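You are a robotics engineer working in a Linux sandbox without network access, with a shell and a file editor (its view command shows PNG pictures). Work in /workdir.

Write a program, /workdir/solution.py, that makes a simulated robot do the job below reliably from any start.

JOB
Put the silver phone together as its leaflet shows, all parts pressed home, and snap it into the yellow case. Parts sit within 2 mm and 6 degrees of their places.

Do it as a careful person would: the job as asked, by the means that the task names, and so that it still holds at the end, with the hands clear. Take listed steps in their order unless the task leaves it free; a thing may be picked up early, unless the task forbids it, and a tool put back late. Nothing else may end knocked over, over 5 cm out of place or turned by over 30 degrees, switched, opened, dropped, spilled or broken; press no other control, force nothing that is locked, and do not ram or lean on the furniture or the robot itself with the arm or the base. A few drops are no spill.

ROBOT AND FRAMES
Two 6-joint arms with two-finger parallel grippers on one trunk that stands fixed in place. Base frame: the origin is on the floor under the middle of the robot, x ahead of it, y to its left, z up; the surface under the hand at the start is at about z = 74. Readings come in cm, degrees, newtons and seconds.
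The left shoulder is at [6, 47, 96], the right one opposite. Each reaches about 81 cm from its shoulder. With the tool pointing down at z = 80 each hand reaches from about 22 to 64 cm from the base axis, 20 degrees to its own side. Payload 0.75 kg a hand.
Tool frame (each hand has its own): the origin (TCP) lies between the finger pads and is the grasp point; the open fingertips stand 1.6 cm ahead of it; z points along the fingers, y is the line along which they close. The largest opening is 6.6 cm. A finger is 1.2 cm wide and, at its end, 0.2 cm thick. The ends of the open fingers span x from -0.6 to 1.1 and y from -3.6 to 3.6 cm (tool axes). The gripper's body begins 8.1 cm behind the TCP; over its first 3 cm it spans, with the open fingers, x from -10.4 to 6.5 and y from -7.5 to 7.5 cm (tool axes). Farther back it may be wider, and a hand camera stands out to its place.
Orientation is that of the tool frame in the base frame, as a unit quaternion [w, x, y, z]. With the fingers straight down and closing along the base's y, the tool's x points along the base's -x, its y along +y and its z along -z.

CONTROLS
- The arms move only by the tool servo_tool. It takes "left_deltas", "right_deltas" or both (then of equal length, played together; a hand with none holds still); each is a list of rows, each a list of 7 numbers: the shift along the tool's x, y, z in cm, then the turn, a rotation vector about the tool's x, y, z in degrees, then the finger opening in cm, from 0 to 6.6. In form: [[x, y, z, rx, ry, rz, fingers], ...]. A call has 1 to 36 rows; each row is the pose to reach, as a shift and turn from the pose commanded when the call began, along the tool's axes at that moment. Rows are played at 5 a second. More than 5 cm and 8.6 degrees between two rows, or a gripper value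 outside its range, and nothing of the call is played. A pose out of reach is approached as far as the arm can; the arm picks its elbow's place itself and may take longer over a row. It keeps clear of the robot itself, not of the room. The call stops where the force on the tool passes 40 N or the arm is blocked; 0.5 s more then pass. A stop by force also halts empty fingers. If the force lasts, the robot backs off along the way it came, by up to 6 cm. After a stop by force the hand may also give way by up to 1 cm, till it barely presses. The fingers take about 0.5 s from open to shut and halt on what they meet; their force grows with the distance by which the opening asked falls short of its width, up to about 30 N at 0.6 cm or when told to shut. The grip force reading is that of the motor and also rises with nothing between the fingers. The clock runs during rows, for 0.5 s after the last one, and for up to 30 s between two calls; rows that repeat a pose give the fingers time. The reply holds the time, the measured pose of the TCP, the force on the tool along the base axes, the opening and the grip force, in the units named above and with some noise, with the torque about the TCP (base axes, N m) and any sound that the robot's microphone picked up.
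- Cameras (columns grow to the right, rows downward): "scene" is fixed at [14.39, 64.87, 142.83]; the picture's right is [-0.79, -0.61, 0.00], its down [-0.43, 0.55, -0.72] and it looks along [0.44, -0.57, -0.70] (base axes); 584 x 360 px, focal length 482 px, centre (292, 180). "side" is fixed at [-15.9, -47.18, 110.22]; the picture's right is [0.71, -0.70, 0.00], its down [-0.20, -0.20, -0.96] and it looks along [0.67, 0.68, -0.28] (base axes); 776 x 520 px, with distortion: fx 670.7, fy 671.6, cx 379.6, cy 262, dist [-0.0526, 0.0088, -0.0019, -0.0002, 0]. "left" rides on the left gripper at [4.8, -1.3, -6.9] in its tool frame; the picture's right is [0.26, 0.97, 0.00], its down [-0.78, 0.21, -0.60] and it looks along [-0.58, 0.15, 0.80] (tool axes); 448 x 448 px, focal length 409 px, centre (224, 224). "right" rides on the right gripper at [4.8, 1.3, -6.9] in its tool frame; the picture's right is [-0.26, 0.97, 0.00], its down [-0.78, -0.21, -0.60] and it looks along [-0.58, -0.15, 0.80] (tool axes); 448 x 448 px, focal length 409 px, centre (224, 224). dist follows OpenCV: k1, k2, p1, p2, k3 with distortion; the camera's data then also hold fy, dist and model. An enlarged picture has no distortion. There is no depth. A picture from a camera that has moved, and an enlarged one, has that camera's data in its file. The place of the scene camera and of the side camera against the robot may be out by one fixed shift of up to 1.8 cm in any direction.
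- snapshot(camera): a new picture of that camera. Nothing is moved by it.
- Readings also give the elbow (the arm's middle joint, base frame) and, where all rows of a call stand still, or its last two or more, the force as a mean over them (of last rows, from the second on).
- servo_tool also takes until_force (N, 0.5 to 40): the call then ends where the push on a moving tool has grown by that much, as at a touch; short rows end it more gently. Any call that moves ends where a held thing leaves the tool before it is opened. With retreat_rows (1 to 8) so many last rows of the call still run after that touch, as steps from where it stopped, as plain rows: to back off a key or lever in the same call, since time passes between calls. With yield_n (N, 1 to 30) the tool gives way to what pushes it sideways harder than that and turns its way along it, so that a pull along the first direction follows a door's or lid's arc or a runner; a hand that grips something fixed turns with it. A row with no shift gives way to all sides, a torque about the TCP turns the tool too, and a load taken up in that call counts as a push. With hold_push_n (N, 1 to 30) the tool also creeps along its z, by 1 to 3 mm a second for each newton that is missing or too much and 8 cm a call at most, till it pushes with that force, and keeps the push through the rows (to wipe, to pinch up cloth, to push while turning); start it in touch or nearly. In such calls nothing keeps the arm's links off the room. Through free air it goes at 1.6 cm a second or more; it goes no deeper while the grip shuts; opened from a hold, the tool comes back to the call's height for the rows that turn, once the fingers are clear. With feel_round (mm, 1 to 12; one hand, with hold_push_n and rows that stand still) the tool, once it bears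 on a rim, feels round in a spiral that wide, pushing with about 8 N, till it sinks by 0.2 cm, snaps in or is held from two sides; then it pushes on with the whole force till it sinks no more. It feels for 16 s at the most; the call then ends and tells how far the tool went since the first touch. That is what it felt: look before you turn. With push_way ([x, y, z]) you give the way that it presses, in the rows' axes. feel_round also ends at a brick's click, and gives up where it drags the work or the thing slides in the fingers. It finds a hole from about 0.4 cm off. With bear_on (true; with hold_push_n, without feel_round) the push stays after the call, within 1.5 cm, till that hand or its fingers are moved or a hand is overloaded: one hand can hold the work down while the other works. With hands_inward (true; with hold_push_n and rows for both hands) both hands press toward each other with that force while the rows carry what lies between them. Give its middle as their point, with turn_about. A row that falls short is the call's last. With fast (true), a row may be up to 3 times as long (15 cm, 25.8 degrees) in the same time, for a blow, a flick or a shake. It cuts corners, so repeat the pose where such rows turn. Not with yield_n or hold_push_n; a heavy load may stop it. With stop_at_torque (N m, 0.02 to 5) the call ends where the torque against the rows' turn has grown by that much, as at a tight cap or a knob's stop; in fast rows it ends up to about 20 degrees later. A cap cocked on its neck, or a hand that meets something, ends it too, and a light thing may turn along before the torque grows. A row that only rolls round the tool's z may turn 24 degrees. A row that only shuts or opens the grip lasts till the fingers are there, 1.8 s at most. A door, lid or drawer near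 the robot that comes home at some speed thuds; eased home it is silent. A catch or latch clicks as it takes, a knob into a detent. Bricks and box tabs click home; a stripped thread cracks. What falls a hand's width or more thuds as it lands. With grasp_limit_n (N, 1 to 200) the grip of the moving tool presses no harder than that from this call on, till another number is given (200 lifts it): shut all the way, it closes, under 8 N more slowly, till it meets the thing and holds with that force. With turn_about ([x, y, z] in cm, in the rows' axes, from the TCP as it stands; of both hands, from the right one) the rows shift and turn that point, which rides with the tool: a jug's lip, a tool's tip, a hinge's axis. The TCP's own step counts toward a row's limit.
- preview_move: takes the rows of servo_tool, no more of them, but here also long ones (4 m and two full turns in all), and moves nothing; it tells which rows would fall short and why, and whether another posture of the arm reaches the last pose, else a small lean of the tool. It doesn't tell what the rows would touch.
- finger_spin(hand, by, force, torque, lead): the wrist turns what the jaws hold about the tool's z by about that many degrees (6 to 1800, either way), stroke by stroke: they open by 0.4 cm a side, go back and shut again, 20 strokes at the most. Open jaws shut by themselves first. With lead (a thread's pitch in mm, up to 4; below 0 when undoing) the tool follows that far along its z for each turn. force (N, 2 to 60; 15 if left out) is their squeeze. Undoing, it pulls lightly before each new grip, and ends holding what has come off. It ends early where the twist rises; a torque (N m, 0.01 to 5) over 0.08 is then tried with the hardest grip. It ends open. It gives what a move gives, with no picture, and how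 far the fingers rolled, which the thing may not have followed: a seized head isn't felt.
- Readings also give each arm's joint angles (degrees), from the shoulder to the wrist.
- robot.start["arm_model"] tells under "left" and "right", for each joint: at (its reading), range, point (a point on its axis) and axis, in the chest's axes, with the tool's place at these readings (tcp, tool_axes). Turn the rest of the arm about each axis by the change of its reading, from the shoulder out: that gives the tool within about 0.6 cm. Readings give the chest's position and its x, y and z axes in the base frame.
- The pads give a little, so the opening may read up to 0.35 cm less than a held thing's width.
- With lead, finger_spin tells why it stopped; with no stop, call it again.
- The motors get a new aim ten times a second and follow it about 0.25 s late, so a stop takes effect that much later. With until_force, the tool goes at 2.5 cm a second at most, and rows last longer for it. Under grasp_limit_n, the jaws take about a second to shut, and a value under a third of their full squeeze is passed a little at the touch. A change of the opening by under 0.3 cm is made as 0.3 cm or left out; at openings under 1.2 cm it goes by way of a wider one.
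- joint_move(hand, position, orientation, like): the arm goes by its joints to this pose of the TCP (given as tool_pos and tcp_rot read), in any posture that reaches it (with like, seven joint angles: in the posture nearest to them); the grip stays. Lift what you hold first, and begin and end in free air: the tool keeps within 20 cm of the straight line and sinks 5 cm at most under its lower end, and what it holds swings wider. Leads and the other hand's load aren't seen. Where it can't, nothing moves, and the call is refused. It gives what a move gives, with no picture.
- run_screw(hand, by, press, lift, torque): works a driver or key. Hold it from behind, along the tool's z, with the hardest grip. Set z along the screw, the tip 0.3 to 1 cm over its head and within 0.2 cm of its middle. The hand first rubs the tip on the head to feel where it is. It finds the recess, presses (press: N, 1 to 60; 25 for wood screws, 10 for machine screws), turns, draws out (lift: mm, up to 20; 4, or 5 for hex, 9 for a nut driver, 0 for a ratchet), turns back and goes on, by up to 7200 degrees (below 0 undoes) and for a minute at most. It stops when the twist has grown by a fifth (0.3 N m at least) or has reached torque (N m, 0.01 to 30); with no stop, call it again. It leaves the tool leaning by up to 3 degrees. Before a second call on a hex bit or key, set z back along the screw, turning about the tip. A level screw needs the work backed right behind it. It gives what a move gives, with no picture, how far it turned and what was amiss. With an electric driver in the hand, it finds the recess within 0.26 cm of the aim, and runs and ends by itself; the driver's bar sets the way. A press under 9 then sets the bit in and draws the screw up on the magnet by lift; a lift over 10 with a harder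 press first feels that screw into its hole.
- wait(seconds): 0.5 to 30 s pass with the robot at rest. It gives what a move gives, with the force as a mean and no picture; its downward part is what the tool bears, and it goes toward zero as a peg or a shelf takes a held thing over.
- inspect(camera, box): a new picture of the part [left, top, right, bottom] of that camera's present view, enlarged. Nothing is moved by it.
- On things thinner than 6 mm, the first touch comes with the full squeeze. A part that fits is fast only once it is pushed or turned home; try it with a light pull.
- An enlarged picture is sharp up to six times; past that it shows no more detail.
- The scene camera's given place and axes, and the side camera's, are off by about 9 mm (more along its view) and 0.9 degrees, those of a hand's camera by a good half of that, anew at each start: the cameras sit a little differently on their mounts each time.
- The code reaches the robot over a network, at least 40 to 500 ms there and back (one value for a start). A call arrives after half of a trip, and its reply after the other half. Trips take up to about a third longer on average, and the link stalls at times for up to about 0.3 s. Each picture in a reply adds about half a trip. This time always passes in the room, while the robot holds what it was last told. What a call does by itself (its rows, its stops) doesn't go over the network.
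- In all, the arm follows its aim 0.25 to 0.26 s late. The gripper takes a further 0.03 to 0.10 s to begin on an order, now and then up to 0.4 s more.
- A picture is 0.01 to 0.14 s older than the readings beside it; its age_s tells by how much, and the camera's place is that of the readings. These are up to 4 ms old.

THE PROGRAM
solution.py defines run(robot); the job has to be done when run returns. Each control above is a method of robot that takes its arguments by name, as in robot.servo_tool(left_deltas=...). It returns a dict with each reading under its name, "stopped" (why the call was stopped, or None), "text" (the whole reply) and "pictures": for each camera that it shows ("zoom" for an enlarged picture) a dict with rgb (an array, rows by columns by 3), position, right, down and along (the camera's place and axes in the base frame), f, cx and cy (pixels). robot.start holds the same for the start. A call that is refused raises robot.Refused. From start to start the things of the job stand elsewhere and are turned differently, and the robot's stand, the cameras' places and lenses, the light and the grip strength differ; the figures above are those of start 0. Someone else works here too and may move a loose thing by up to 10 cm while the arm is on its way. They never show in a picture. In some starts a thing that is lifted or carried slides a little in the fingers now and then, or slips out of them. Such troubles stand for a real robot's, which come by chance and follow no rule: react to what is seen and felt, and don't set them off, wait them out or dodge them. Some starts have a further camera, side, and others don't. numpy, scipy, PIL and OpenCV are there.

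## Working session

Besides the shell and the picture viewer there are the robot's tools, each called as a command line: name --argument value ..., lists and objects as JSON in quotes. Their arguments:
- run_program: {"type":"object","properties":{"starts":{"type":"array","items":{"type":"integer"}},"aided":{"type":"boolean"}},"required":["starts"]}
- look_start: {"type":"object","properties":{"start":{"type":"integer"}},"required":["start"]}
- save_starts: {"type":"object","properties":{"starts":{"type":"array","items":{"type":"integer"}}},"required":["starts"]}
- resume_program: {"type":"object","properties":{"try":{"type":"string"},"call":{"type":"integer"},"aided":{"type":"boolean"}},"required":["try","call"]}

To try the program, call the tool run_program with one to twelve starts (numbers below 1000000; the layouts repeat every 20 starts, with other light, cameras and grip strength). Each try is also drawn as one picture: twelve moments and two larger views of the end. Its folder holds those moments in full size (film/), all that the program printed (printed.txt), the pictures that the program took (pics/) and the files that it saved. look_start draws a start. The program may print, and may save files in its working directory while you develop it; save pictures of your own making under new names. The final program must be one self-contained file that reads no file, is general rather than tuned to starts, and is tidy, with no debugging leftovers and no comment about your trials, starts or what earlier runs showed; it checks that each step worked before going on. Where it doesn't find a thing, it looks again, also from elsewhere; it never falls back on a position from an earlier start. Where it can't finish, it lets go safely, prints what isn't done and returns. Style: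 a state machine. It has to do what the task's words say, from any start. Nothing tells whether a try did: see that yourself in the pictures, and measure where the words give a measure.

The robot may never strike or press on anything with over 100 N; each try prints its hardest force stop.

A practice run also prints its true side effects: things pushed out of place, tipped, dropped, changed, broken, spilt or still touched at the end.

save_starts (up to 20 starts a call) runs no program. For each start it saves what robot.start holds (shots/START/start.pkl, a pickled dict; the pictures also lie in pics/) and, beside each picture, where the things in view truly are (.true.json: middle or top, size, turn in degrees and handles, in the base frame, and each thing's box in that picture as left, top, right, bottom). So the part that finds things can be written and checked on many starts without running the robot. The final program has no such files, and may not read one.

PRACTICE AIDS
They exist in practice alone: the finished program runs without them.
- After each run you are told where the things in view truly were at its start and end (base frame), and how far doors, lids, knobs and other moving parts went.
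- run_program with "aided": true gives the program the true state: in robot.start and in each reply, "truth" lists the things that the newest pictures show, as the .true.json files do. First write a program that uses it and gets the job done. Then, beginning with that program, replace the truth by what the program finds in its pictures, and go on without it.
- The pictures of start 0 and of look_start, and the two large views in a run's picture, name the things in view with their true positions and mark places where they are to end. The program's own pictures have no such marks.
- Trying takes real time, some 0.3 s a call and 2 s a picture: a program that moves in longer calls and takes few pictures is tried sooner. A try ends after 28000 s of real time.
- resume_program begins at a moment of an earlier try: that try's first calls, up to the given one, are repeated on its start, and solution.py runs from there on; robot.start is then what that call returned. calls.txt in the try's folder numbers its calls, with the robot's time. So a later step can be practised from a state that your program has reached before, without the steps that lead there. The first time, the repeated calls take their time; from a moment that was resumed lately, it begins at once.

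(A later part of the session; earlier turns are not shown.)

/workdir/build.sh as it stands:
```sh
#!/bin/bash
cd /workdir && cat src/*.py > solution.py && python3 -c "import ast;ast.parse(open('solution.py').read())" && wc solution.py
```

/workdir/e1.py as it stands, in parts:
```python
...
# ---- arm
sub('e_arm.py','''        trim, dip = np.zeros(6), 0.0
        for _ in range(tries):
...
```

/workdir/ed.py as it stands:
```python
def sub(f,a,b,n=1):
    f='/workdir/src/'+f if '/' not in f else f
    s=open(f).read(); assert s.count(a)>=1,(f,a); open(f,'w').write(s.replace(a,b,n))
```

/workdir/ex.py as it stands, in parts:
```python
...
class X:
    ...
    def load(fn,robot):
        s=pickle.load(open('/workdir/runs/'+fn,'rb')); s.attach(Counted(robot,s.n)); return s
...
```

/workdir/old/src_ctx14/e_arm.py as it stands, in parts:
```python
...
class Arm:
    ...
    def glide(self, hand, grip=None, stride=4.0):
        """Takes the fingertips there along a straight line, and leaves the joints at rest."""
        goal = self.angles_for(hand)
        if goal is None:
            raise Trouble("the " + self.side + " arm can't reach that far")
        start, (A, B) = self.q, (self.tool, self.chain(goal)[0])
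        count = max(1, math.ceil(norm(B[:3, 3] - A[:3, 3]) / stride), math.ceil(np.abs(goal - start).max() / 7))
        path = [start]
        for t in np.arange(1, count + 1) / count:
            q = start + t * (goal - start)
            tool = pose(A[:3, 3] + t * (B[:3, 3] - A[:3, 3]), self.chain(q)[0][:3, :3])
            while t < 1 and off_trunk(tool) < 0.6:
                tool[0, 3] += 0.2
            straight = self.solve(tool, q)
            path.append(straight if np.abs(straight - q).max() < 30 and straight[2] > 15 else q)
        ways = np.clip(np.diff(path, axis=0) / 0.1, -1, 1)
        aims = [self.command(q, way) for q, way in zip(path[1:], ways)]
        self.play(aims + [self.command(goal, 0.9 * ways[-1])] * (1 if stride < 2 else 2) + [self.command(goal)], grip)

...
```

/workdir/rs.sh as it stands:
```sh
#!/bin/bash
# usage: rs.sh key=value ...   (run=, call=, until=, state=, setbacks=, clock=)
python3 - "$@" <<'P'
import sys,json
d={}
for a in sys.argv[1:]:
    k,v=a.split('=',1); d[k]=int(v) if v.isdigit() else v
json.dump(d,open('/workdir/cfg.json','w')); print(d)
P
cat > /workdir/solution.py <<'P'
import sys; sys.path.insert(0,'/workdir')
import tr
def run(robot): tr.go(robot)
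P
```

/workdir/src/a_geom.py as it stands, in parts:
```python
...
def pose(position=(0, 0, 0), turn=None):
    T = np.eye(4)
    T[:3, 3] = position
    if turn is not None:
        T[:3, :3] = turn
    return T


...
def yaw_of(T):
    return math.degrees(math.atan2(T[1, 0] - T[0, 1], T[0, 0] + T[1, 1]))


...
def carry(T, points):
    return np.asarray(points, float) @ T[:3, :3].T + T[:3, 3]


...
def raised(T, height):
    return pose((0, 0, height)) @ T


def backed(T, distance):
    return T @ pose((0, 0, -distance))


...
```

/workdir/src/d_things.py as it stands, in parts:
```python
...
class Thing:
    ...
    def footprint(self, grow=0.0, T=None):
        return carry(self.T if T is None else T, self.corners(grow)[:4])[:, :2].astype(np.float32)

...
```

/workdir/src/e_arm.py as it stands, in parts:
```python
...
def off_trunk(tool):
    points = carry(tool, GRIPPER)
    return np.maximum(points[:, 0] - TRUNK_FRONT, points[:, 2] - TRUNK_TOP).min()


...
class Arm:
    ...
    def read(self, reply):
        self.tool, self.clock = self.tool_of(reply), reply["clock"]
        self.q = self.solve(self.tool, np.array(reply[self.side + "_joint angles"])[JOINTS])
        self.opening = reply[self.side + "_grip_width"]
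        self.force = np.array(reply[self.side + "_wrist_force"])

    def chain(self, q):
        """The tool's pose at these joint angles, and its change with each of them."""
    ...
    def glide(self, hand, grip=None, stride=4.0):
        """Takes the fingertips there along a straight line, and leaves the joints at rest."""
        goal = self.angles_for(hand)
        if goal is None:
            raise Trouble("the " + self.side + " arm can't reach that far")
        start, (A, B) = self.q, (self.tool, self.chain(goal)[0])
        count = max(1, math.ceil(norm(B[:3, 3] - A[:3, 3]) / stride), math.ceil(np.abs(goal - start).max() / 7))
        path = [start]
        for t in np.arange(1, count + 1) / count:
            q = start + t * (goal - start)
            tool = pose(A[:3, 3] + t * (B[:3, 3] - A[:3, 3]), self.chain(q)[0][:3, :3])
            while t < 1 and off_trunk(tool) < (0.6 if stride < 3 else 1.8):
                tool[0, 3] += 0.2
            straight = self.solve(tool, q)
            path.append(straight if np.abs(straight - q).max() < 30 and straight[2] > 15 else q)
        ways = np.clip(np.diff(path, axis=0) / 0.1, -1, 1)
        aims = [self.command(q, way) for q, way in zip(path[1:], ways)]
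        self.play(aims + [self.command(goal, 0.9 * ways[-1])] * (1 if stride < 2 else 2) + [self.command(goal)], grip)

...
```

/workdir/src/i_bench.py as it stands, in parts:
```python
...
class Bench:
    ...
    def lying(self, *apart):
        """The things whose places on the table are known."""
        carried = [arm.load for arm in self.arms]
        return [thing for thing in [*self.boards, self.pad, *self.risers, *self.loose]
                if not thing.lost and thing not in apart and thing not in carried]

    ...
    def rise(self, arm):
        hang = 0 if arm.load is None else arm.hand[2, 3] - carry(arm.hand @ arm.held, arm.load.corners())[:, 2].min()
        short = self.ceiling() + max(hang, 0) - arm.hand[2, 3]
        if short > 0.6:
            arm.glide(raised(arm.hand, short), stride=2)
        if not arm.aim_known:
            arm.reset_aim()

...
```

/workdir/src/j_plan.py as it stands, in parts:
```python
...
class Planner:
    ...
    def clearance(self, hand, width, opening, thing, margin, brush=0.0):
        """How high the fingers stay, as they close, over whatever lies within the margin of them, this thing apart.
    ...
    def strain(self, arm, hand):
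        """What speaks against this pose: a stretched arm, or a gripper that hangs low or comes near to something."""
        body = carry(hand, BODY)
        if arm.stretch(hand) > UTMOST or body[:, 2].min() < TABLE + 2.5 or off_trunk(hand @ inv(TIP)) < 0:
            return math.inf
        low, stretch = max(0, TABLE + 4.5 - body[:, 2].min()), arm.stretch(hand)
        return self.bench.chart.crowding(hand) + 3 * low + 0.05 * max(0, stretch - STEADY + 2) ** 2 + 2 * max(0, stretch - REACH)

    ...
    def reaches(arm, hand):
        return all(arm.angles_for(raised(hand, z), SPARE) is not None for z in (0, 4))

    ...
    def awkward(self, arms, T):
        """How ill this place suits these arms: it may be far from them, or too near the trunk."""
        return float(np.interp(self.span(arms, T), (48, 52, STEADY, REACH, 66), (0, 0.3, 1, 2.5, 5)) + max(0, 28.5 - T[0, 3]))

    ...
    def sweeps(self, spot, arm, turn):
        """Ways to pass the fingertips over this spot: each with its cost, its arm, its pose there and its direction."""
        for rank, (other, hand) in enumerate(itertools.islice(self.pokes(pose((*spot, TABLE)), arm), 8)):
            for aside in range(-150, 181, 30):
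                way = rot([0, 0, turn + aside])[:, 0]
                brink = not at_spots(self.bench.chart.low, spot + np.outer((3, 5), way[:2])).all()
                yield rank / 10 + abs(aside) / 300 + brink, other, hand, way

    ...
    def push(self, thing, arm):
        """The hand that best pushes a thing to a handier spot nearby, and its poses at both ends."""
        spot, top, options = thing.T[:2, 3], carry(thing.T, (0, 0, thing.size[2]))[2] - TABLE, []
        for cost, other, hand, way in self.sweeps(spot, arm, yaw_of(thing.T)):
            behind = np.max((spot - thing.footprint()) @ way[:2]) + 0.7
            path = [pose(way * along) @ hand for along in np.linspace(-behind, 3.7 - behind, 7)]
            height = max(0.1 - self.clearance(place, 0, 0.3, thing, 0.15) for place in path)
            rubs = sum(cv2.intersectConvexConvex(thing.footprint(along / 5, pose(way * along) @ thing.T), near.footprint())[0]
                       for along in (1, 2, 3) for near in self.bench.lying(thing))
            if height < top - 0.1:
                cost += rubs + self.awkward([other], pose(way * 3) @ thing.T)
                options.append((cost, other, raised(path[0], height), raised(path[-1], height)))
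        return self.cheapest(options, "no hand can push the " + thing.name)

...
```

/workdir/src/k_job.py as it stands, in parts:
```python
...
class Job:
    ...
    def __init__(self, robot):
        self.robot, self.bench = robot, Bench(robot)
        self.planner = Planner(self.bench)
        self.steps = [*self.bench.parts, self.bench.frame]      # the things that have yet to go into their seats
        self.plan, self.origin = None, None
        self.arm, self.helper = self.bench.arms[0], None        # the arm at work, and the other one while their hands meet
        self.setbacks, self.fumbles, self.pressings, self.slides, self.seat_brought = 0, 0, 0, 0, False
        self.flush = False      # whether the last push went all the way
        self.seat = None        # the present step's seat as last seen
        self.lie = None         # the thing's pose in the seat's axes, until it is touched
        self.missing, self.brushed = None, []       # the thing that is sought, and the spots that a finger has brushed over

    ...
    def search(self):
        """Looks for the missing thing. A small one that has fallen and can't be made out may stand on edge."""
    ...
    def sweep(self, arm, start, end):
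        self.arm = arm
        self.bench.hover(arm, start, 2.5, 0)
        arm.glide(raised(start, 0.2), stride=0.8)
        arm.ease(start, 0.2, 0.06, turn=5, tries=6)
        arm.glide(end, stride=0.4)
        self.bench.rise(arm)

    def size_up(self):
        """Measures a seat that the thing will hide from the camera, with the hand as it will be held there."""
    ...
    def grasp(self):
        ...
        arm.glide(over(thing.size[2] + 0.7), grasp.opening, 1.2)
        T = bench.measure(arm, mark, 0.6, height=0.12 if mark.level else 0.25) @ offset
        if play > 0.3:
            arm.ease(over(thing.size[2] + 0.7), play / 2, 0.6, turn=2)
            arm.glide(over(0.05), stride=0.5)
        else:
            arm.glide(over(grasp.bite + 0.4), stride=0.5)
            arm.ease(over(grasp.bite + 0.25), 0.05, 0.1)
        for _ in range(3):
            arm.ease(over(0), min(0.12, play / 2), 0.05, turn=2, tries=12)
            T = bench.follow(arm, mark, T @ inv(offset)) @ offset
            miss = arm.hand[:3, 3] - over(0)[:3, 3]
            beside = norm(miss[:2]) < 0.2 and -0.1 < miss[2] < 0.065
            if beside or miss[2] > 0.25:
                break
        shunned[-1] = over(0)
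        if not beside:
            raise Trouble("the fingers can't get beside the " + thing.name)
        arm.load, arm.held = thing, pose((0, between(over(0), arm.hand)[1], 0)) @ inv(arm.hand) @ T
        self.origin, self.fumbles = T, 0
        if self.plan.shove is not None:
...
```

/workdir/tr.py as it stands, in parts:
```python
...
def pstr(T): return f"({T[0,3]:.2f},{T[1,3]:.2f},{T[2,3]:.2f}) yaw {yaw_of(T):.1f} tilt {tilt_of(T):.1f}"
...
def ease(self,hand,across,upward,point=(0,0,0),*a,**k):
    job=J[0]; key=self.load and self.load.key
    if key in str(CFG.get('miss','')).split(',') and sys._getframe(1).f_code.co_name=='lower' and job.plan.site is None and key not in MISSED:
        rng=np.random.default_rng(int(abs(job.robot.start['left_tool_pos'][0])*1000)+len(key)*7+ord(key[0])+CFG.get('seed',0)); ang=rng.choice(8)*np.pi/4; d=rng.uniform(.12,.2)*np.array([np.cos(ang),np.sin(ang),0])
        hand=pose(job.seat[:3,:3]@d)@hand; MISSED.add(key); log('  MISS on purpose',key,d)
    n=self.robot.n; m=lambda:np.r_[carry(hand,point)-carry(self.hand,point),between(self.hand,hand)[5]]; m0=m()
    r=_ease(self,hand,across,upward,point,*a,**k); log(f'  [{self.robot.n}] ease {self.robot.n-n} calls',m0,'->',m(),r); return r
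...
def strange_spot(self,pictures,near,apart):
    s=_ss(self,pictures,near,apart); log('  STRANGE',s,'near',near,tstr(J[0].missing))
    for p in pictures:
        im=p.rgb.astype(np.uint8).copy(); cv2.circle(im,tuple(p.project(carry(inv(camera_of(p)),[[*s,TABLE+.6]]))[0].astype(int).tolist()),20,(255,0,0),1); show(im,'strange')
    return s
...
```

```bash
cd /workdir && grep -n "see earpiece\|TROUBLE\|stopped\|TOPPLE\|PUSH" runs/087_start122/log.txt | cut -c1-190; ls runs/087_start122 | grep ck_ | tr '\n' ' '; cat > t62.py <<'E'
from dev import *
import tr,sys
job,name,truth=pickle.load(open(f'/workdir/runs/087_start122/ck_{sys.argv[1]}.pkl','rb'))
th=job.steps[0]; print(name,th.key,tr.pstr(th.T),th.face_down,th.lost)
pl=job.planner; arm=job.arm
for lost in (False,True):
    th.lost=lost
    spot, top = th.T[:2, 3], carry(th.T, (0, 0, th.size[2]))[2] - TABLE
    for cost, other, hand, way in pl.sweeps(spot, arm, yaw_of(th.T)):
        behind = np.max((spot - th.footprint()) @ way[:2]) + 0.7
        path = [pose(way * along) @ hand for along in np.linspace(-behind, 3.7 - behind, 7)]
        height = max(0.1 - pl.clearance(place, 0, 0.3, th, 0.15) for place in path)
        if height<.5 and not lost: print(hand[:3,2],way[:2],'h %.2f top %.2f'%(height,top),[(round(pl.strain(other,raised(e,height)),1),pl.reaches(other,raised(e,height))) for e in (path[0],path[-1])])
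E
python3 t62.py 235;python3 t62.py 305
```

```text
2:  TROUBLE there is no way to move the earpiece
14:  [215] see earpiece s0.96 v1.00 (19.82,17.82,74.31) yaw 24.1 tilt 24.7 moved [ 0.06  0.07  0.2  -6.38 -6.53  1.78] true [20.4, 17.5] z[74.0, 74.9] yaw -156.0 tilt 155
16:[215] t=319 TOPPLE earpiece
23:  [235] see earpiece s0.97 v1.00 (19.82,17.83,74.32) yaw 24.2 tilt 24.7 moved [ 0.    0.    0.01 -0.08  0.01  0.08] true [20.4, 17.5] z[74.0, 74.9] yaw -156.0 tilt 155
25:[235] t=345 PUSH earpiece
26:  TROUBLE no hand can push the earpiece
34:  [248] see earpiece s0.97 v1.00 (19.82,17.80,74.33) yaw 24.1 tilt 24.6 moved [-0.01 -0.02  0.01  0.03  0.06 -0.08] true [20.4, 17.5] z[74.0, 74.9] yaw -156.0 tilt 155
36:[248] t=354 TOPPLE earpiece
39:  TROUBLE the left arm fell short
47:  [269] see earpiece s0.98 v1.00 (19.70,17.79,74.29) yaw 24.2 tilt 22.4 moved [-0.11  0.04  0.02  0.06  2.25  0.03] true [20.3, 17.5] z[74.0, 74.9] yaw -156.0 tilt 158
49:[269] t=381 PUSH earpiece
50:  TROUBLE no hand can push the earpiece
58:  [283] see earpiece s0.99 v1.00 (19.73,17.78,74.30) yaw 24.2 tilt 22.4 moved [ 0.02 -0.03 -0.01  0.03  0.03  0.  ] true [20.3, 17.5] z[74.0, 74.9] yaw -156.0 tilt 158
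60:[283] t=391 TOPPLE earpiece
67:  [305] see earpiece s1.00 v1.00 (19.59,17.42,73.43) yaw 25.7 tilt 11.8 moved [-0.58 -0.26 -0.7  -7.67 14.12  3.13] true [20.3, 17.4] z[74.0, 74.4] yaw -157.0 tilt 180
69:[305] t=419 PUSH earpiece
70:  TROUBLE no hand can push the earpiece
78:  [318] see earpiece s1.00 v1.00 (19.59,17.46,73.49) yaw 25.6 tilt 12.0 moved [-0.05  0.11 -0.5   0.42 -0.48 -0.18] true [20.3, 17.4] z[74.0, 74.4] yaw -157.0 tilt 180
80:[318] t=429 PUSH earpiece
81:  TROUBLE no hand can push the earpiece
89:  [332] see earpiece s1.00 v1.00 (19.60,17.46,73.50) yaw 25.6 tilt 11.8 moved [-0.07  0.07 -0.49 -0.02  0.36  0.02] true [20.3, 17.4] z[74.0, 74.4] yaw -157.0 tilt 180
91:[332] t=439 PUSH earpiece
92:  TROUBLE no hand can push the earpiece
ck_197.pkl ck_201.pkl ck_215.pkl ck_220.pkl ck_235.pkl ck_248.pkl ck_253.pkl ck_254.pkl ck_255.pkl ck_269.pkl ck_283.pkl ck_291.pkl ck_305.pkl ck_318.pkl ck_332.pkl choose earpiece (19.82,17.83,74.32) yaw 24.2 tilt 24.7 True False
choose earpiece (19.59,17.42,74.00) yaw 25.7 tilt 11.9 True False
[-0.48  0.   -0.87] [ 0.43 -0.9 ] h 0.37 top 0.36 [(np.float64(0.0), True), (np.float64(0.0), True)]
[-0.48  0.   -0.87] [-0.43  0.9 ] h 0.37 top 0.36 [(np.float64(0.0), True), (np.float64(0.0), True)]
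[-0.57  0.   -0.82] [ 0.43 -0.9 ] h 0.39 top 0.36 [(np.float64(0.0), True), (np.float64(0.0), True)]
[-0.57  0.   -0.82] [-0.43  0.9 ] h 0.39 top 0.36 [(np.float64(0.0), True), (np.float64(0.0), True)]
[-0.48  0.   -0.87] [ 0.43 -0.9 ] h 0.45 top 0.36 [(np.float64(1.7), True), (np.float64(1.7), True)]
[-0.48  0.   -0.87] [-0.43  0.9 ] h 0.45 top 0.36 [(np.float64(1.7), True), (np.float64(1.7), True)]
```

```bash
cd /workdir && python3 - <<'E'
from ed import sub
sub('j_plan.py','''        spot, top, options = thing.T[:2, 3], carry(thing.T, (0, 0, thing.size[2]))[2] - TABLE, []
''','''        spot, height, options = thing.T[:2, 3], thing.T[2, 3] - TABLE + 0.1, []
''')
sub('j_plan.py','''            height = max(0.1 - self.clearance(place, 0, 0.3, thing, 0.15) for place in path)
            rubs = sum(cv2.intersectConvexConvex(thing.footprint(along / 5, pose(way * along) @ thing.T), near.footprint())[0]
                       for along in (1, 2, 3) for near in self.bench.lying(thing))
            if height < top - 0.1:
                cost += rubs + self.awkward([other], pose(way * 3) @ thing.T)
                options.append((cost, other, raised(path[0], height), raised(path[-1], height)))
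''','''            path = [raised(place, height) for place in path]
            grazes = sum(max(0, -self.clearance(place, 0, 0.3, thing, 0.15)) for place in path)
            rubs = sum(cv2.intersectConvexConvex(thing.footprint(along / 5, pose(way * along) @ thing.T), near.footprint())[0]
                       for along in (1, 2, 3) for near in self.bench.lying(thing))
            options.append((cost + 2 * grazes + rubs + self.awkward([other], pose(way * 3) @ thing.T), other, path[0], path[-1]))
''')
E
./rs.sh run=087_start122 call=235 steps=1
```

```text
{'run': '087_start122', 'call': 235, 'steps': 1}
```

resume_program --try "087_start122" --call 235 --aided true

```text
start 122: the program ran to its end; ended at 514 s after 112 calls; force stops 0; side effects: none; picture: runs/088_start122/film.png
truly, at the start (base frame, cm): yellow phone case middle [37.8, -0.3, 74.4], turned -79.0 degrees; earpiece speaker middle [22.9, 24.0, 75.5], turned 23.0 degrees; square loudspeaker middle [26.9, -23.8, 75.5], turned -79.0 degrees; vibration motor middle [29.1, -28.9, 75.5], turned 13.0 degrees; silver phone frame middle [27.9, -0.6, 74.3], turned -94.0 degrees; green logic board middle [34.4, 17.5, 75.4], turned -67.0 degrees; steel shield lid middle [33.5, 23.1, 75.4], turned -53.0 degrees; camera module middle [31.2, 27.5, 75.5], turned -76.0 degrees; blue charging board middle [24.8, -18.8, 75.5], turned -59.0 degrees; slim red battery middle [40.8, 2.6, 75.0], turned -69.0 degrees; black touch screen middle [34.7, -20.5, 75.4], turned -70.0 degrees; square parts board middle [31.5, -21.8, 74.6], turned -67.0 degrees; square parts board middle [28.9, 20.6, 74.6], turned -67.0 degrees; white touch screen middle [48.4, -58.8, 75.4], turned -87.0 degrees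; open red phone middle [40.2, -58.8, 75.6], turned -93.0 degrees; long parts board middle [44.3, -58.8, 74.6], turned -90.0 degrees
truly, at the end (base frame, cm): yellow phone case middle [37.8, -0.3, 74.4], turned -79.0 degrees; earpiece speaker middle [26.7, 0.9, 74.3], turned 107.0 degrees; square loudspeaker middle [26.9, -23.8, 75.5], turned -79.0 degrees; vibration motor middle [29.1, -28.9, 75.5], turned 13.0 degrees; silver phone frame middle [29.4, -3.7, 74.3], turned -73.0 degrees; green logic board middle [28.6, -0.9, 74.3], turned -73.0 degrees; steel shield lid middle [28.5, -0.9, 74.5], turned -73.0 degrees; camera module middle [31.0, 27.3, 75.5], turned -75.0 degrees; blue charging board middle [24.8, -18.8, 75.5], turned -59.0 degrees; slim red battery middle [40.8, 2.6, 75.0], turned -69.0 degrees; black touch screen middle [34.7, -20.5, 75.4], turned -70.0 degrees; square parts board middle [28.9, 20.4, 74.6], turned -66.0 degrees; square parts board middle [31.5, -21.8, 74.6], turned -67.0 degrees; green plug middle [37.2, 47.1, 74.5], turned -90.0 degrees; green lead middle [25.9, 50.5, 74.2]; smartphone leaflet middle [62.3, -4.1, 87.3], turned -104.0 degrees
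Pushing it into the open: earpiece
[241] search earpiece: Setback: the left arm fell short
Pressed home: earpiece
stopped by cfg
calls 347 pics 34 clock 514
```

```bash
cd /workdir && grep -n "see earpiece\|TROUBLE\|stopped\|TOPPLE\|PUSH" runs/088_start122/log.txt | cut -c1-190 | head -24
```

```text
2:[235] t=346 PUSH earpiece
5:  TROUBLE the left arm fell short
13:  [259] see earpiece s0.91 v1.00 (19.39,17.40,73.73) yaw 23.8 tilt 7.7 moved [ 0.42  2.04 -0.82 -0.27 32.37 -0.22] true [20.1, 17.2] z[74.0, 74.4] yaw -156.0 tilt 180
17:  [261] see earpiece s0.63 v1.00 (19.39,17.53,73.86) yaw 22.7 tilt 4.4 moved [ 0.07  0.12 -0.13  1.77 -3.37 -1.03] true [20.1, 17.2] z[74.0, 74.4] yaw -156.0 tilt 180
18:  [263] see earpiece s0.63 v1.00 (19.33,17.53,73.91) yaw 23.3 tilt 0.9 moved [-0.03  0.02 -0.09 -0.5  -2.49  0.52] true [20.1, 17.2] z[74.0, 74.4] yaw -156.0 tilt 180
21:  [266] see earpiece s0.63 v1.00 (19.32,17.52,73.92) yaw 23.7 tilt 0.1 moved [-0.02 -0.01 -0.08  0.06 -0.01 -0.  ] true [20.1, 17.2] z[74.0, 74.4] yaw -156.0 tilt 180
52:  [334] see earpiece s0.93 v1.00 (26.01,1.21,74.25) yaw -73.1 tilt 0.6 moved [-0.1   0.07  0.09  0.5  -0.43 -0.2 ] true [26.8, 0.9] z[74.3, 74.6] yaw 107.0 tilt 0
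54:  [336] see earpiece s0.96 v1.00 (25.97,1.21,74.27) yaw -73.0 tilt 1.2 moved [-0.01  0.02  0.01 -0.17 -0.93  0.04] true [26.8, 0.9] z[74.3, 74.6] yaw 107.0 tilt 0
62:  [345] see earpiece s0.94 v1.00 (25.97,1.21,74.13) yaw -73.2 tilt 0.5 moved [-0.01 -0.02  0.03  0.04 -0.48 -0.04] true [26.7, 0.9] z[74.1, 74.5] yaw 107.0 tilt 0
64:  [347] see earpiece s0.93 v1.00 (25.96,1.25,74.16) yaw -73.0 tilt 1.4 moved [-0.    0.03  0.    0.9  -0.82  0.24] true [26.7, 0.9] z[74.1, 74.5] yaw 107.0 tilt 0
```

```bash
cd /workdir && cat > t63.py <<'E'
from dev import *
import tr
rec=pickle.load(open('/workdir/runs/088_start122/rec.pkl','rb'))
job,name,truth=pickle.load(open('/workdir/runs/088_start122/ck_235.pkl','rb'))
arm=job.bench.arms[0]; print(arm.limits.T)
for r in rec:
    if r['n'] in (241,):
        print(r['n'],r['q0'],r['q'],'off',off_trunk(r['tool']))
        for q in r['aims'][:14]:
            T=arm.chain(q)[0]; P=carry(T,GRIPPER); k=np.argmin(np.maximum(P[:,0]-TRUNK_FRONT,P[:,2]-TRUNK_TOP)); print('  ',q,T[:3,3],'%.1f'%off_trunk(T),k,P[k])
E
python3 t63.py; grep -c "fell short\|blocked" runs/08[23]*/log.txt runs/073*/log.txt | grep -v ":0"
```

```text
[[-175. -104.    2. -175. -105. -175.]
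 [ 175.   70.  178.  175.  126.  175.]]
241 [  52.35   28.63  110.71   26.81   59.94 -142.67] [ 58.65  18.25 113.87  15.11  64.11 -78.17] off 1.9015286199866779
   [  52.21   25.81  109.56   25.06   61.22 -136.17] [21.56 14.82 81.08] 2.2 8 [19.5  17.52 91.81]
   [  52.18   25.19  109.06   23.54   62.2  -129.94] [21.89 15.01 81.58] 2.3 8 [19.55 16.99 92.41]
   [  52.59   24.42  108.88   22.17   62.97 -123.65] [21.9  15.15 82.07] 2.0 8 [19.33 16.4  92.95]
   [  52.37   23.8   108.41   20.71   63.9  -117.5 ] [22.34 15.4  82.56] 2.3 8 [19.57 15.89 93.46]
   [  52.77   23.02  108.26   19.39   64.61 -111.27] [22.37 15.54 83.05] 2.1 8 [19.43 15.3  93.91]
   [  52.99   22.24  108.13   18.08   65.3  -105.05] [22.5  15.73 83.54] 2.3 8 [19.43 14.76 94.32]
   [ 53.44  21.29 109.16  16.9   65.78 -98.72] [22.1  16.37 83.75] 2.4 8 [19.04 14.55 94.43]
   [ 53.67  20.49 108.24  15.63  66.42 -92.54] [22.56 16.13 84.5 ] 3.0 8 [19.37 13.72 95.02]
   [ 54.15  19.53 109.28  14.47  66.87 -86.22] [22.18 16.76 84.71] 3.0 8 [19.08 13.54 95.04]
   [ 59.68  15.52 114.78  15.56  63.69 -76.44] [18.12 16.74 85.03] 2.3 3 [19.57  9.37 93.41]
   [ 60.49  14.41 115.16  14.09  64.68 -69.75] [17.82 17.16 85.53] 2.4 3 [19.67  9.52 93.59]
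   [ 61.32  13.29 115.53  12.98  65.09 -63.05] [17.56 17.35 86.  ] 2.5 3 [19.84  9.6  93.83]
   [ 62.17  12.17 115.9   11.88  65.51 -56.33] [17.3  17.55 86.47] 2.7 3 [20.02  9.74 94.11]
   [ 63.04  11.04 116.26  10.78  65.93 -49.6 ] [17.04 17.74 86.94] 2.9 3 [20.2   9.95 94.41]
runs/082_start122/log.txt:1
runs/083_start122/log.txt:6
```

```bash
cd /workdir && python3 - <<'E'
from ed import sub
sub('e_arm.py','while t < 1 and off_trunk(tool) < (0.6 if stride < 3 else 1.8):','while t < 1 and off_trunk(tool) < 0.6:')
sub('k_job.py','''        arm.glide(end, stride=0.4)
        self.bench.rise(arm)
''','''        arm.glide(end, stride=0.4)
        self.bench.rise(arm)
        arm.glide(backed(arm.hand, 6))
''')
E
./rs.sh run=082_start122 call=197 steps=1
```

```text
{'run': '082_start122', 'call': 197, 'steps': 1}
```

resume_program --try "082_start122" --call 197 --aided true

```text
start 122: the program ran to its end; ended at 891 s after 439 calls; force stops 0; side effects: none; picture: runs/089_start122/film.png
truly, at the start (base frame, cm): yellow phone case middle [37.8, -0.3, 74.4], turned -79.0 degrees; earpiece speaker middle [22.9, 24.0, 75.5], turned 23.0 degrees; square loudspeaker middle [26.9, -23.8, 75.5], turned -79.0 degrees; vibration motor middle [29.1, -28.9, 75.5], turned 13.0 degrees; silver phone frame middle [27.9, -0.6, 74.3], turned -94.0 degrees; green logic board middle [34.4, 17.5, 75.4], turned -67.0 degrees; steel shield lid middle [33.5, 23.1, 75.4], turned -53.0 degrees; camera module middle [31.2, 27.5, 75.5], turned -76.0 degrees; blue charging board middle [24.8, -18.8, 75.5], turned -59.0 degrees; slim red battery middle [40.8, 2.6, 75.0], turned -69.0 degrees; black touch screen middle [34.7, -20.5, 75.4], turned -70.0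 degrees; square parts board middle [31.5, -21.8, 74.6], turned -67.0 degrees; square parts board middle [28.9, 20.6, 74.6], turned -67.0 degrees; white touch screen middle [48.4, -58.8, 75.4], turned -87.0 degrees; open red phone middle [40.2, -58.8, 75.6], turned -93.0 degrees; long parts board middle [44.3, -58.8, 74.6], turned -90.0 degrees
truly, at the end (base frame, cm): yellow phone case middle [37.8, -0.3, 74.4], turned -79.0 degrees; earpiece speaker middle [26.8, 0.9, 74.3], turned 107.0 degrees; square loudspeaker middle [26.9, -23.8, 75.5], turned -79.0 degrees; vibration motor middle [29.1, -28.9, 75.5], turned 13.0 degrees; silver phone frame middle [29.5, -3.6, 74.3], turned -73.0 degrees; green logic board middle [28.6, -0.8, 74.3], turned -73.0 degrees; steel shield lid middle [28.5, -0.9, 74.5], turned -73.0 degrees; camera module middle [31.1, 27.4, 75.5], turned -76.0 degrees; blue charging board middle [24.8, -18.8, 75.5], turned -59.0 degrees; slim red battery middle [40.8, 2.6, 75.0], turned -69.0 degrees; black touch screen middle [34.7, -20.5, 75.4], turned -70.0 degrees; square parts board middle [28.9, 20.5, 74.6], turned -66.0 degrees; square parts board middle [31.5, -21.8, 74.6], turned -67.0 degrees; green plug middle [37.2, 47.1, 74.5], turned -90.0 degrees; green lead middle [25.9, 50.5, 74.2]; smartphone leaflet middle [62.3, -4.1, 87.3], turned -104.0 degrees
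[197] choose earpiece: Setback: there is no way to move the earpiece
Brushing over the spot where it may stand: earpiece
Pushing it into the open: earpiece
[310] grasp earpiece: Setback: the fingers can't get beside the earpiece
[355] grasp earpiece: Setback: the fingers can't get beside the earpiece
[400] grasp earpiece: Setback: the fingers can't get beside the earpiece
[445] grasp earpiece: Setback: the fingers can't get beside the earpiece
[490] grasp earpiece: Setback: the fingers can't get beside the earpiece
[512] grasp earpiece: Setback: the fingers can't get beside the earpiece
[549] grasp earpiece: Setback: the fingers can't get beside the earpiece
Pressed home: earpiece
stopped by cfg
calls 636 pics 95 clock 891
```

```bash
cd /workdir && grep -v "pick_out" runs/089_start122/log.txt | sed -n '14,75p' | cut -c1-180
```

```text
  [237] see earpiece s0.97 v1.00 (19.84,17.82,74.31) yaw 24.1 tilt 24.7 moved [ 0.01 -0.01 -0.01 -0.01 -0.02 -0.03] true [20.4, 17.5] z[74.0, 74.9] yaw -156.0 tilt 155
[237] t=347 CHOOSE earpiece
[237] t=347 PUSH earpiece
  [245] ease 6 calls [-0.16  0.03 -0.24  0.11] -> [-0.07  0.06 -0.09 -0.15] inf
[248] t=370 SEARCH earpiece
  [266] see earpiece s0.99 v1.00 (19.42,17.50,74.02) yaw 23.8 tilt 0.1 moved [ 0.6   2.13 -0.58  0.35 24.61 -0.33] true [20.1, 17.2] z[74.0, 74.4] yaw -156.0 tilt 180
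[266] t=382 CHOOSE earpiece
  plan earpiece left turn 180 at [-0.   -0.    0.33] lean -35 room 1.4 bite 0.22 cost 4.73 seat cpu 0.0
[266] t=382 GRASP earpiece
  [268] see earpiece s0.65 v1.00 (19.32,17.49,73.90) yaw 23.7 tilt 0.0 moved [-0.1   0.04 -0.1   0.    0.02 -0.05] true [20.1, 17.2] z[74.0, 74.4] yaw -156.0 tilt 180
  [270] see earpiece s0.62 v1.00 (19.26,17.46,73.91) yaw 23.8 tilt 0.0 moved [-0.12  0.   -0.09  0.   -0.    0.06] true [20.1, 17.2] z[74.0, 74.4] yaw -156.0 tilt 180
  [270] ease 0 calls [-0.15 -0.06 -0.01 -0.12] -> [-0.15 -0.06 -0.01 -0.12] -0.01465884686268737
  [283] ease 12 calls [-0.06  0.06 -0.18 -0.08] -> [-0.03  0.06 -0.08 -0.06] inf
  [284] see earpiece s0.61 v1.00 (19.21,17.45,73.91) yaw 23.8 tilt 0.0 moved [-0.09  0.   -0.09  0.04 -0.   -0.03] true [20.1, 17.2] z[74.0, 74.4] yaw -156.0 tilt 180
  [284] follow earpiece s0.61 v1.00 [-0.06  0.01 -0.01  0.04  0.   -0.02]
  [296] ease 12 calls [-0.07  0.04 -0.11 -0.05] -> [-0.06  0.04 -0.11  0.06] inf
  [297] see earpiece s0.60 v1.00 (19.18,17.44,73.91) yaw 23.8 tilt 0.0 moved [-0.06  0.   -0.09  0.04  0.02 -0.06] true [20.1, 17.2] z[74.0, 74.4] yaw -156.0 tilt 180
  [297] follow earpiece s0.60 v1.00 [-0.02  0.01  0.01  0.    0.02 -0.  ]
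  [309] ease 12 calls [-0.07  0.04 -0.11  0.07] -> [-0.06  0.04 -0.11  0.03] inf
  [310] see earpiece s0.61 v1.00 (19.17,17.43,73.94) yaw 23.8 tilt 0.1 moved [-0.04 -0.02 -0.06  0.05  0.01 -0.08] true [20.1, 17.2] z[74.0, 74.4] yaw -156.0 tilt 180
  [310] follow earpiece s0.61 v1.00 [-0.02 -0.01  0.02  0.02 -0.01 -0.01]
  TROUBLE the fingers can't get beside the earpiece
[310] t=444 BACK_OFF earpiece
[311] t=446 CHOOSE earpiece
  plan earpiece left turn 180 at [-0.   -0.    0.33] lean -35 room 1.4 bite 0.21 cost 6.77 seat cpu 0.0
[311] t=446 GRASP earpiece
  [313] see earpiece s0.66 v1.00 (19.26,17.48,73.92) yaw 23.8 tilt 0.1 moved [ 0.09  0.   -0.08  0.04 -0.   -0.1 ] true [20.1, 17.2] z[74.0, 74.4] yaw -156.0 tilt 180
  [315] see earpiece s0.62 v1.00 (19.20,17.46,73.93) yaw 23.8 tilt 0.1 moved [-0.05  0.01 -0.07  0.04  0.01 -0.07] true [20.1, 17.2] z[74.0, 74.4] yaw -156.0 tilt 180
  [315] ease 0 calls [-0.12 -0.02  0.06 -0.21] -> [-0.12 -0.02  0.06 -0.21] 0.06334833536949702
  [328] ease 12 calls [-0.07  0.02 -0.16 -0.03] -> [-0.03  0.05 -0.1  -0.  ] inf
  [329] see earpiece s0.61 v1.00 (19.17,17.41,73.95) yaw 23.8 tilt 0.1 moved [-0.07 -0.03 -0.05  0.05  0.   -0.02] true [20.1, 17.2] z[74.0, 74.4] yaw -156.0 tilt 180
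  [329] follow earpiece s0.61 v1.00 [-0.05 -0.03  0.01  0.01 -0.01  0.04]
  [341] ease 12 calls [-0.06 -0.   -0.09 -0.04] -> [-0.07  0.01 -0.1  -0.17] inf
  [342] see earpiece s0.61 v1.00 (19.17,17.42,73.96) yaw 24.0 tilt 0.0 moved [-0.02 -0.01 -0.04 -0.01 -0.01  0.07] true [20.1, 17.2] z[74.0, 74.4] yaw -156.0 tilt 180
  [342] follow earpiece s0.61 v1.00 [ 0.    0.    0.01 -0.05 -0.01  0.12]
  [354] ease 12 calls [-0.07  0.02 -0.09 -0.23] -> [-0.06  0.02 -0.08  0.08] inf
  [355] see earpiece s0.62 v1.00 (19.17,17.41,73.94) yaw 23.9 tilt 0.0 moved [-0.01 -0.01 -0.06  0.01 -0.02 -0.03] true [20.1, 17.2] z[74.0, 74.4] yaw -156.0 tilt 180
  [355] follow earpiece s0.62 v1.00 [-0.   -0.01 -0.01  0.02 -0.01 -0.05]
  TROUBLE the fingers can't get beside the earpiece
[355] t=504 BACK_OFF earpiece
[356] t=506 CHOOSE earpiece
  plan earpiece left turn 180 at [-0.   -0.    0.33] lean -35 room 1.4 bite 0.21 cost 8.78 seat cpu 0.0
[356] t=506 GRASP earpiece
  [358] see earpiece s0.66 v1.00 (19.23,17.46,73.94) yaw 23.8 tilt 0.0 moved [ 0.07  0.02 -0.06 -0.01  0.   -0.08] true [20.1, 17.2] z[74.0, 74.4] yaw -156.0 tilt 180
  [360] see earpiece s0.63 v1.00 (19.21,17.45,73.98) yaw 23.9 tilt 0.0 moved [-0.02  0.01 -0.02  0.02 -0.01 -0.  ] true [20.1, 17.2] z[74.0, 74.4] yaw -156.0 tilt 180
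  [360] ease 0 calls [-0.12  0.02  0.09 -0.42] -> [-0.12  0.02  0.09 -0.42] 0.09465436959176543
  [373] ease 12 calls [-0.07  0.06 -0.13 -0.19] -> [-0.02  0.   -0.07  0.04] inf
  [374] see earpiece s0.62 v1.00 (19.14,17.40,73.95) yaw 23.9 tilt 0.1 moved [-0.09 -0.02 -0.05  0.03  0.02 -0.02] true [20.1, 17.2] z[74.0, 74.4] yaw -156.0 tilt 180
  [374] follow earpiece s0.62 v1.00 [-0.08 -0.02 -0.04  0.01  0.03 -0.01]
  [386] ease 12 calls [-0.08 -0.05 -0.11  0.05] -> [-0.06 -0.03 -0.12 -0.26] inf
  [387] see earpiece s0.62 v1.00 (19.14,17.38,73.96) yaw 23.9 tilt 0.0 moved [-0.04 -0.03 -0.04  0.01  0.02 -0.05] true [20.1, 17.2] z[74.0, 74.4] yaw -156.0 tilt 180
  [387] follow earpiece s0.62 v1.00 [-0.01 -0.02  0.01 -0.03  0.   -0.01]
  [399] ease 12 calls [-0.06 -0.06 -0.11 -0.24] -> [-0.09  0.05 -0.09 -0.  ] inf
  [400] see earpiece s0.62 v1.00 (19.17,17.42,73.96) yaw 23.9 tilt 0.0 moved [ 0.03  0.02 -0.04  0.03 -0.   -0.03] true [20.1, 17.2] z[74.0, 74.4] yaw -156.0 tilt 180
  [400] follow earpiece s0.62 v1.00 [ 0.04  0.03  0.01  0.02 -0.02  0.  ]
  TROUBLE the fingers can't get beside the earpiece
[400] t=563 BACK_OFF earpiece
[401] t=565 CHOOSE earpiece
  plan earpiece left turn 180 at [-0.   -0.    0.33] lean -35 room 1.4 bite 0.21 cost 10.79 seat cpu 0.1
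[401] t=565 GRASP earpiece
  [403] see earpiece s0.66 v1.00 (19.27,17.46,73.97) yaw 23.8 tilt 0.0 moved [ 0.11  0.   -0.03 -0.01 -0.   -0.06] true [20.1, 17.2] z[74.0, 74.4] yaw -156.0 tilt 180
  [405] see earpiece s0.64 v1.00 (19.21,17.44,73.97) yaw 23.9 tilt 0.1 moved [-0.03  0.   -0.03  0.04 -0.01 -0.03] true [20.1, 17.2] z[74.0, 74.4] yaw -156.0 tilt 180
```

```bash
cd /workdir && python3 - <<'E'
from ed import sub
sub('k_job.py','''        for _ in range(3):
            arm.ease(over(0), min(0.12, play / 2), 0.05, turn=2, tries=12)''','''        for leeway in (0.065, 0.065, 0.065 + 0.3 * grasp.bite * thing.level):       # the fingertips may stand on the ground
            arm.ease(over(0), min(0.12, play / 2), 0.05, turn=2, tries=12)''')
sub('k_job.py','-0.1 < miss[2] < 0.065','-0.1 < miss[2] < leeway')
sub('k_job.py','''        self.missing, self.brushed = None, []       # the thing that is sought, and the spots that a finger has brushed over''','''        self.stray, self.brushed = None, []     # a thing that is missing or can't be taken, and the spots that a finger has brushed over''')
s=open('src/k_job.py').read().replace('self.missing','self.stray'); open('src/k_job.py','w').write(s)
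s=open('tr.py').read().replace('J[0].missing','J[0].stray'); open('tr.py','w').write(s)
E
./build.sh; python3 -m pyflakes solution.py 2>/dev/null | head; python3 - <<'E'
import ast,re
s=open('/workdir/solution.py').read(); t=ast.parse(s)
names=set()
for n in ast.walk(t):
    if isinstance(n,(ast.FunctionDef,ast.ClassDef)): names.add(n.name)
for n in t.body:
    if isinstance(n,ast.Assign):
        for x in ast.walk(n):
            if isinstance(x,ast.Name) and isinstance(x.ctx,ast.Store): names.add(x.id)
for n in ast.walk(t):
    if isinstance(n,ast.Attribute) and isinstance(n.ctx,ast.Store): names.add(n.attr)
print('unused:',[n for n in names if len(re.findall(r'\b'+n+r'\b',s))<2])
print('long lines',sum(len(l)>140 for l in s.split('\n')), max(len(l) for l in s.split('\n')))
print([l for l in s.split('\n') if re.search(r'open\(|truth|start ?\d|pickle|imwrite|TODO|debug',l)])
E
cat src/b_vision.py src/c_fingers.py | head -150
```

```text
  2164  14569 115837 solution.py
unused: []
long lines 2 141
[]


# ---------------------------------------------------------------- outlines in pictures

# How the inside of an outline differs in colour from what lies round it.
CONTRAST = {
    "any": (0, 0, 0), "light": (.33, .33, .33), "dark": (-.33, -.33, -.33), "yellow": (.4, .4, -.8),
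    "red": (.8, -.4, -.4), "warm": (.7, 0, -.7), "green": (-.9, 1.2, -.3), "blue": (-.7, 0, .7), "pink": (.6, -.2, .7),
    "navy": (-1.2, 0, .95),
}
KEYS = list(CONTRAST)
WEIGHTS = np.array(list(CONTRAST.values()), np.float32)


def box(x, y, sx, sy, r=0.0):
    """Corners, anticlockwise, of a rectangle with rounded corners."""
    points = []
    for k, (a, b) in enumerate([(1, 1), (-1, 1), (-1, -1), (1, -1)]):
        for t in np.radians(90 * k + (np.linspace(0, 90, 7) if r > 0.3 else np.array([0, 90] if r else [0]))):
            points.append((x + a * (sx / 2 - r) + r * math.cos(t), y + b * (sy / 2 - r) + r * math.sin(t)))
    return np.array(points)


def disc(x, y, r):
    t = np.linspace(0, 2 * math.pi, 16, endpoint=False)
    return np.c_[x + r * np.cos(t), y + r * np.sin(t)]


@dataclass
class Outline:
    """A closed edge at height z. A wall below it ends at 'foot'; seen from its open side, the edge shows there."""
    corners: np.ndarray
    z: float
    contrast: str
    foot: float = None
    hollow: bool = False
    tag: str = ""
    weight: float = 1.0


class Shape:
    """Points along a thing's outlines, and the blocks (low and high corner) of it that can hide them."""

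    def __init__(self, outlines, spacing, blocks=(), counts=None):
        rows, self.tags, self.counts = [], [], []
        for o in outlines:
            for a, b in zip(o.corners, np.roll(o.corners, -1, axis=0)):
                length = norm(b - a)
                n = counts[len(self.counts)] if counts else int(length / spacing + 0.5) * (length > 0.17)
                self.counts.append(n)
                for k in range(n):
                    along = (b - a) / length
                    p = (a + b) / 2 + along * (k - (n - 1) / 2) * (length - min(0.1, length / 2)) / n
                    rows.append([*p, o.z, o.z if o.foot is None else o.foot, along[1], -along[0],
                                 -1 if o.hollow else 1, KEYS.index(o.contrast), o.weight])
                    self.tags.append(o.tag)
        rows = np.array(rows)
        self.top, self.foot, self.side = rows[:, :3], rows[:, 3], rows[:, 6]
        self.out = np.c_[rows[:, 4:6], np.zeros(len(rows))]
        self.along = np.cross([0, 0, 1], self.out)
        self.key, self.weight = rows[:, 7].astype(int), rows[:, 8]
        self.tags = np.array(self.tags)
        self.blocks = np.array(blocks, float).reshape(-1, 2, 3)

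    def seen_from(self, eye):
        """The edge points as they show from this place, and which of them are in plain view."""
        points = self.top.copy()
        facing = self.side * np.einsum("ij,ij->i", eye - points, self.out) > 0
        points[facing, 2] = self.foot[facing]
        return points, ~hidden(points, eye, self.blocks)


def hidden(points, eye, blocks):
    ray = eye - points
    ray[np.abs(ray) < 1e-9] = 1e-9
    gone = np.zeros(len(points), bool)
    for low, high in blocks:
        a, b = (low + 0.01 - points) / ray, (high - 0.01 - points) / ray
        gone |= np.maximum(np.minimum(a, b).max(1), 0) < np.maximum(a, b).min(1)
    return gone


class Picture:
    """A picture, the pixels that show the room rather than the hand, and its camera's given pose."""

    def __init__(self, data):
        self.rgb = np.asarray(data["rgb"], np.float32)
        self.f, self.centre = data["f"], np.array([data["cx"], data["cy"]]) - 0.5
        axes = np.array([data["right"], data["down"], data["along"]]).T
        self.given = pose(data["position"], Rotation.from_matrix(axes).as_matrix())
        self.clear = np.ones(self.rgb.shape[:2], np.uint8)
        self.blurs = {}

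    def project(self, points):
        return self.f * points[..., :2] / np.maximum(points[..., 2:], 0.3) + self.centre

    def blurred(self, level):
        if level not in self.blurs:
            self.blurs[level] = cv2.GaussianBlur(self.rgb, (0, 0), 0.6 * 2 ** level)
        return self.blurs[level]

    def shows(self, pixels, margin=2):
        h, w = self.clear.shape
        u, v = np.round(pixels).astype(int).T
        inside = (u >= margin) & (u < w - margin) & (v >= margin) & (v < h - margin)
        return inside & (self.clear[v.clip(0, h - 1), u.clip(0, w - 1)] > 0)

    def cover(self, points, grow=0):
        """Marks the hull of these points (camera axes) as hidden."""
        hull = cv2.convexHull(np.round(self.project(points)).clip(-2e4, 2e4).astype(np.int32))
        cv2.fillConvexPoly(self.clear, hull, 0)
        if grow:
            cv2.polylines(self.clear, [hull], True, 0, int(2 * grow))

    def cover_beyond(self, normal):
        """Marks as hidden what lies behind the plane through the camera that has this normal."""
        v, u = np.ogrid[:self.clear.shape[0], :self.clear.shape[1]]
        self.clear[normal[0] * (u - self.centre[0]) + normal[1] * (v - self.centre[1]) + normal[2] * self.f < 0] = 0


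def find_edges(picture, points, along, out, key, reach):
    """Looks across each edge (camera axes), up to 'reach' cm or 2 px to both sides.

    Gives the pixels found, the directions across, the contrast there and the reach in pixels."""
    pixels = picture.project(points)
    way = picture.project(points + 0.01 * along) - pixels
    way /= np.linalg.norm(way, axis=1, keepdims=True) + 1e-12
    across = np.c_[way[:, 1], -way[:, 0]]
    across *= np.sign(np.einsum("ij,ij->i", across, picture.project(points + 0.01 * out) - pixels) + 1e-12)[:, None]
    span = max(2.0, reach * picture.f / np.median(points[:, 2]))
    level = max(0, round(math.log2(span / 5)))
    step = 0.5 * 2 ** level
    n = int(span / step) + 1
    offsets = np.arange(-n - 2, n + 3) * step
    profile = 0
    for side in (-2, 0, 2):
        grid = (pixels + side * step * way)[:, None] + offsets[None, :, None] * across[:, None]
        profile = profile + cv2.remap(picture.blurred(level), grid.astype(np.float32), None, cv2.INTER_CUBIC,
                                      borderMode=cv2.BORDER_REPLICATE) / 3
    gain = np.clip(100 / (profile.mean((1, 2), keepdims=True) + 1), 1, 2.2)       # for edges that lie in shadow
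    change = (profile[:, :-2] - profile[:, 2:]) * 2.5 * gain
    response = np.where((key == 0)[:, None], np.linalg.norm(change, axis=2) * 0.577,
                        np.einsum("ijk,ik->ij", change, WEIGHTS[key]))
    left, mid, right = response[:, :-2], response[:, 1:-1], response[:, 2:]
    peaks = np.where((mid > left) & (mid >= right) & (mid > 0), mid, 0)
    best = np.argmax(np.sqrt(peaks) * np.exp(-0.7 * (offsets[2:-2] / span) ** 2), axis=1)
    i = np.arange(len(points))
    a, b, c = left[i, best], mid[i, best], right[i, best]
    shift = offsets[2:-2][best] + step * np.clip(0.5 * (c - a) / np.maximum(2 * b - a - c, 1e-6), -0.5, 0.5)
    return pixels + shift[:, None] * across, across, peaks[i, best], span
```

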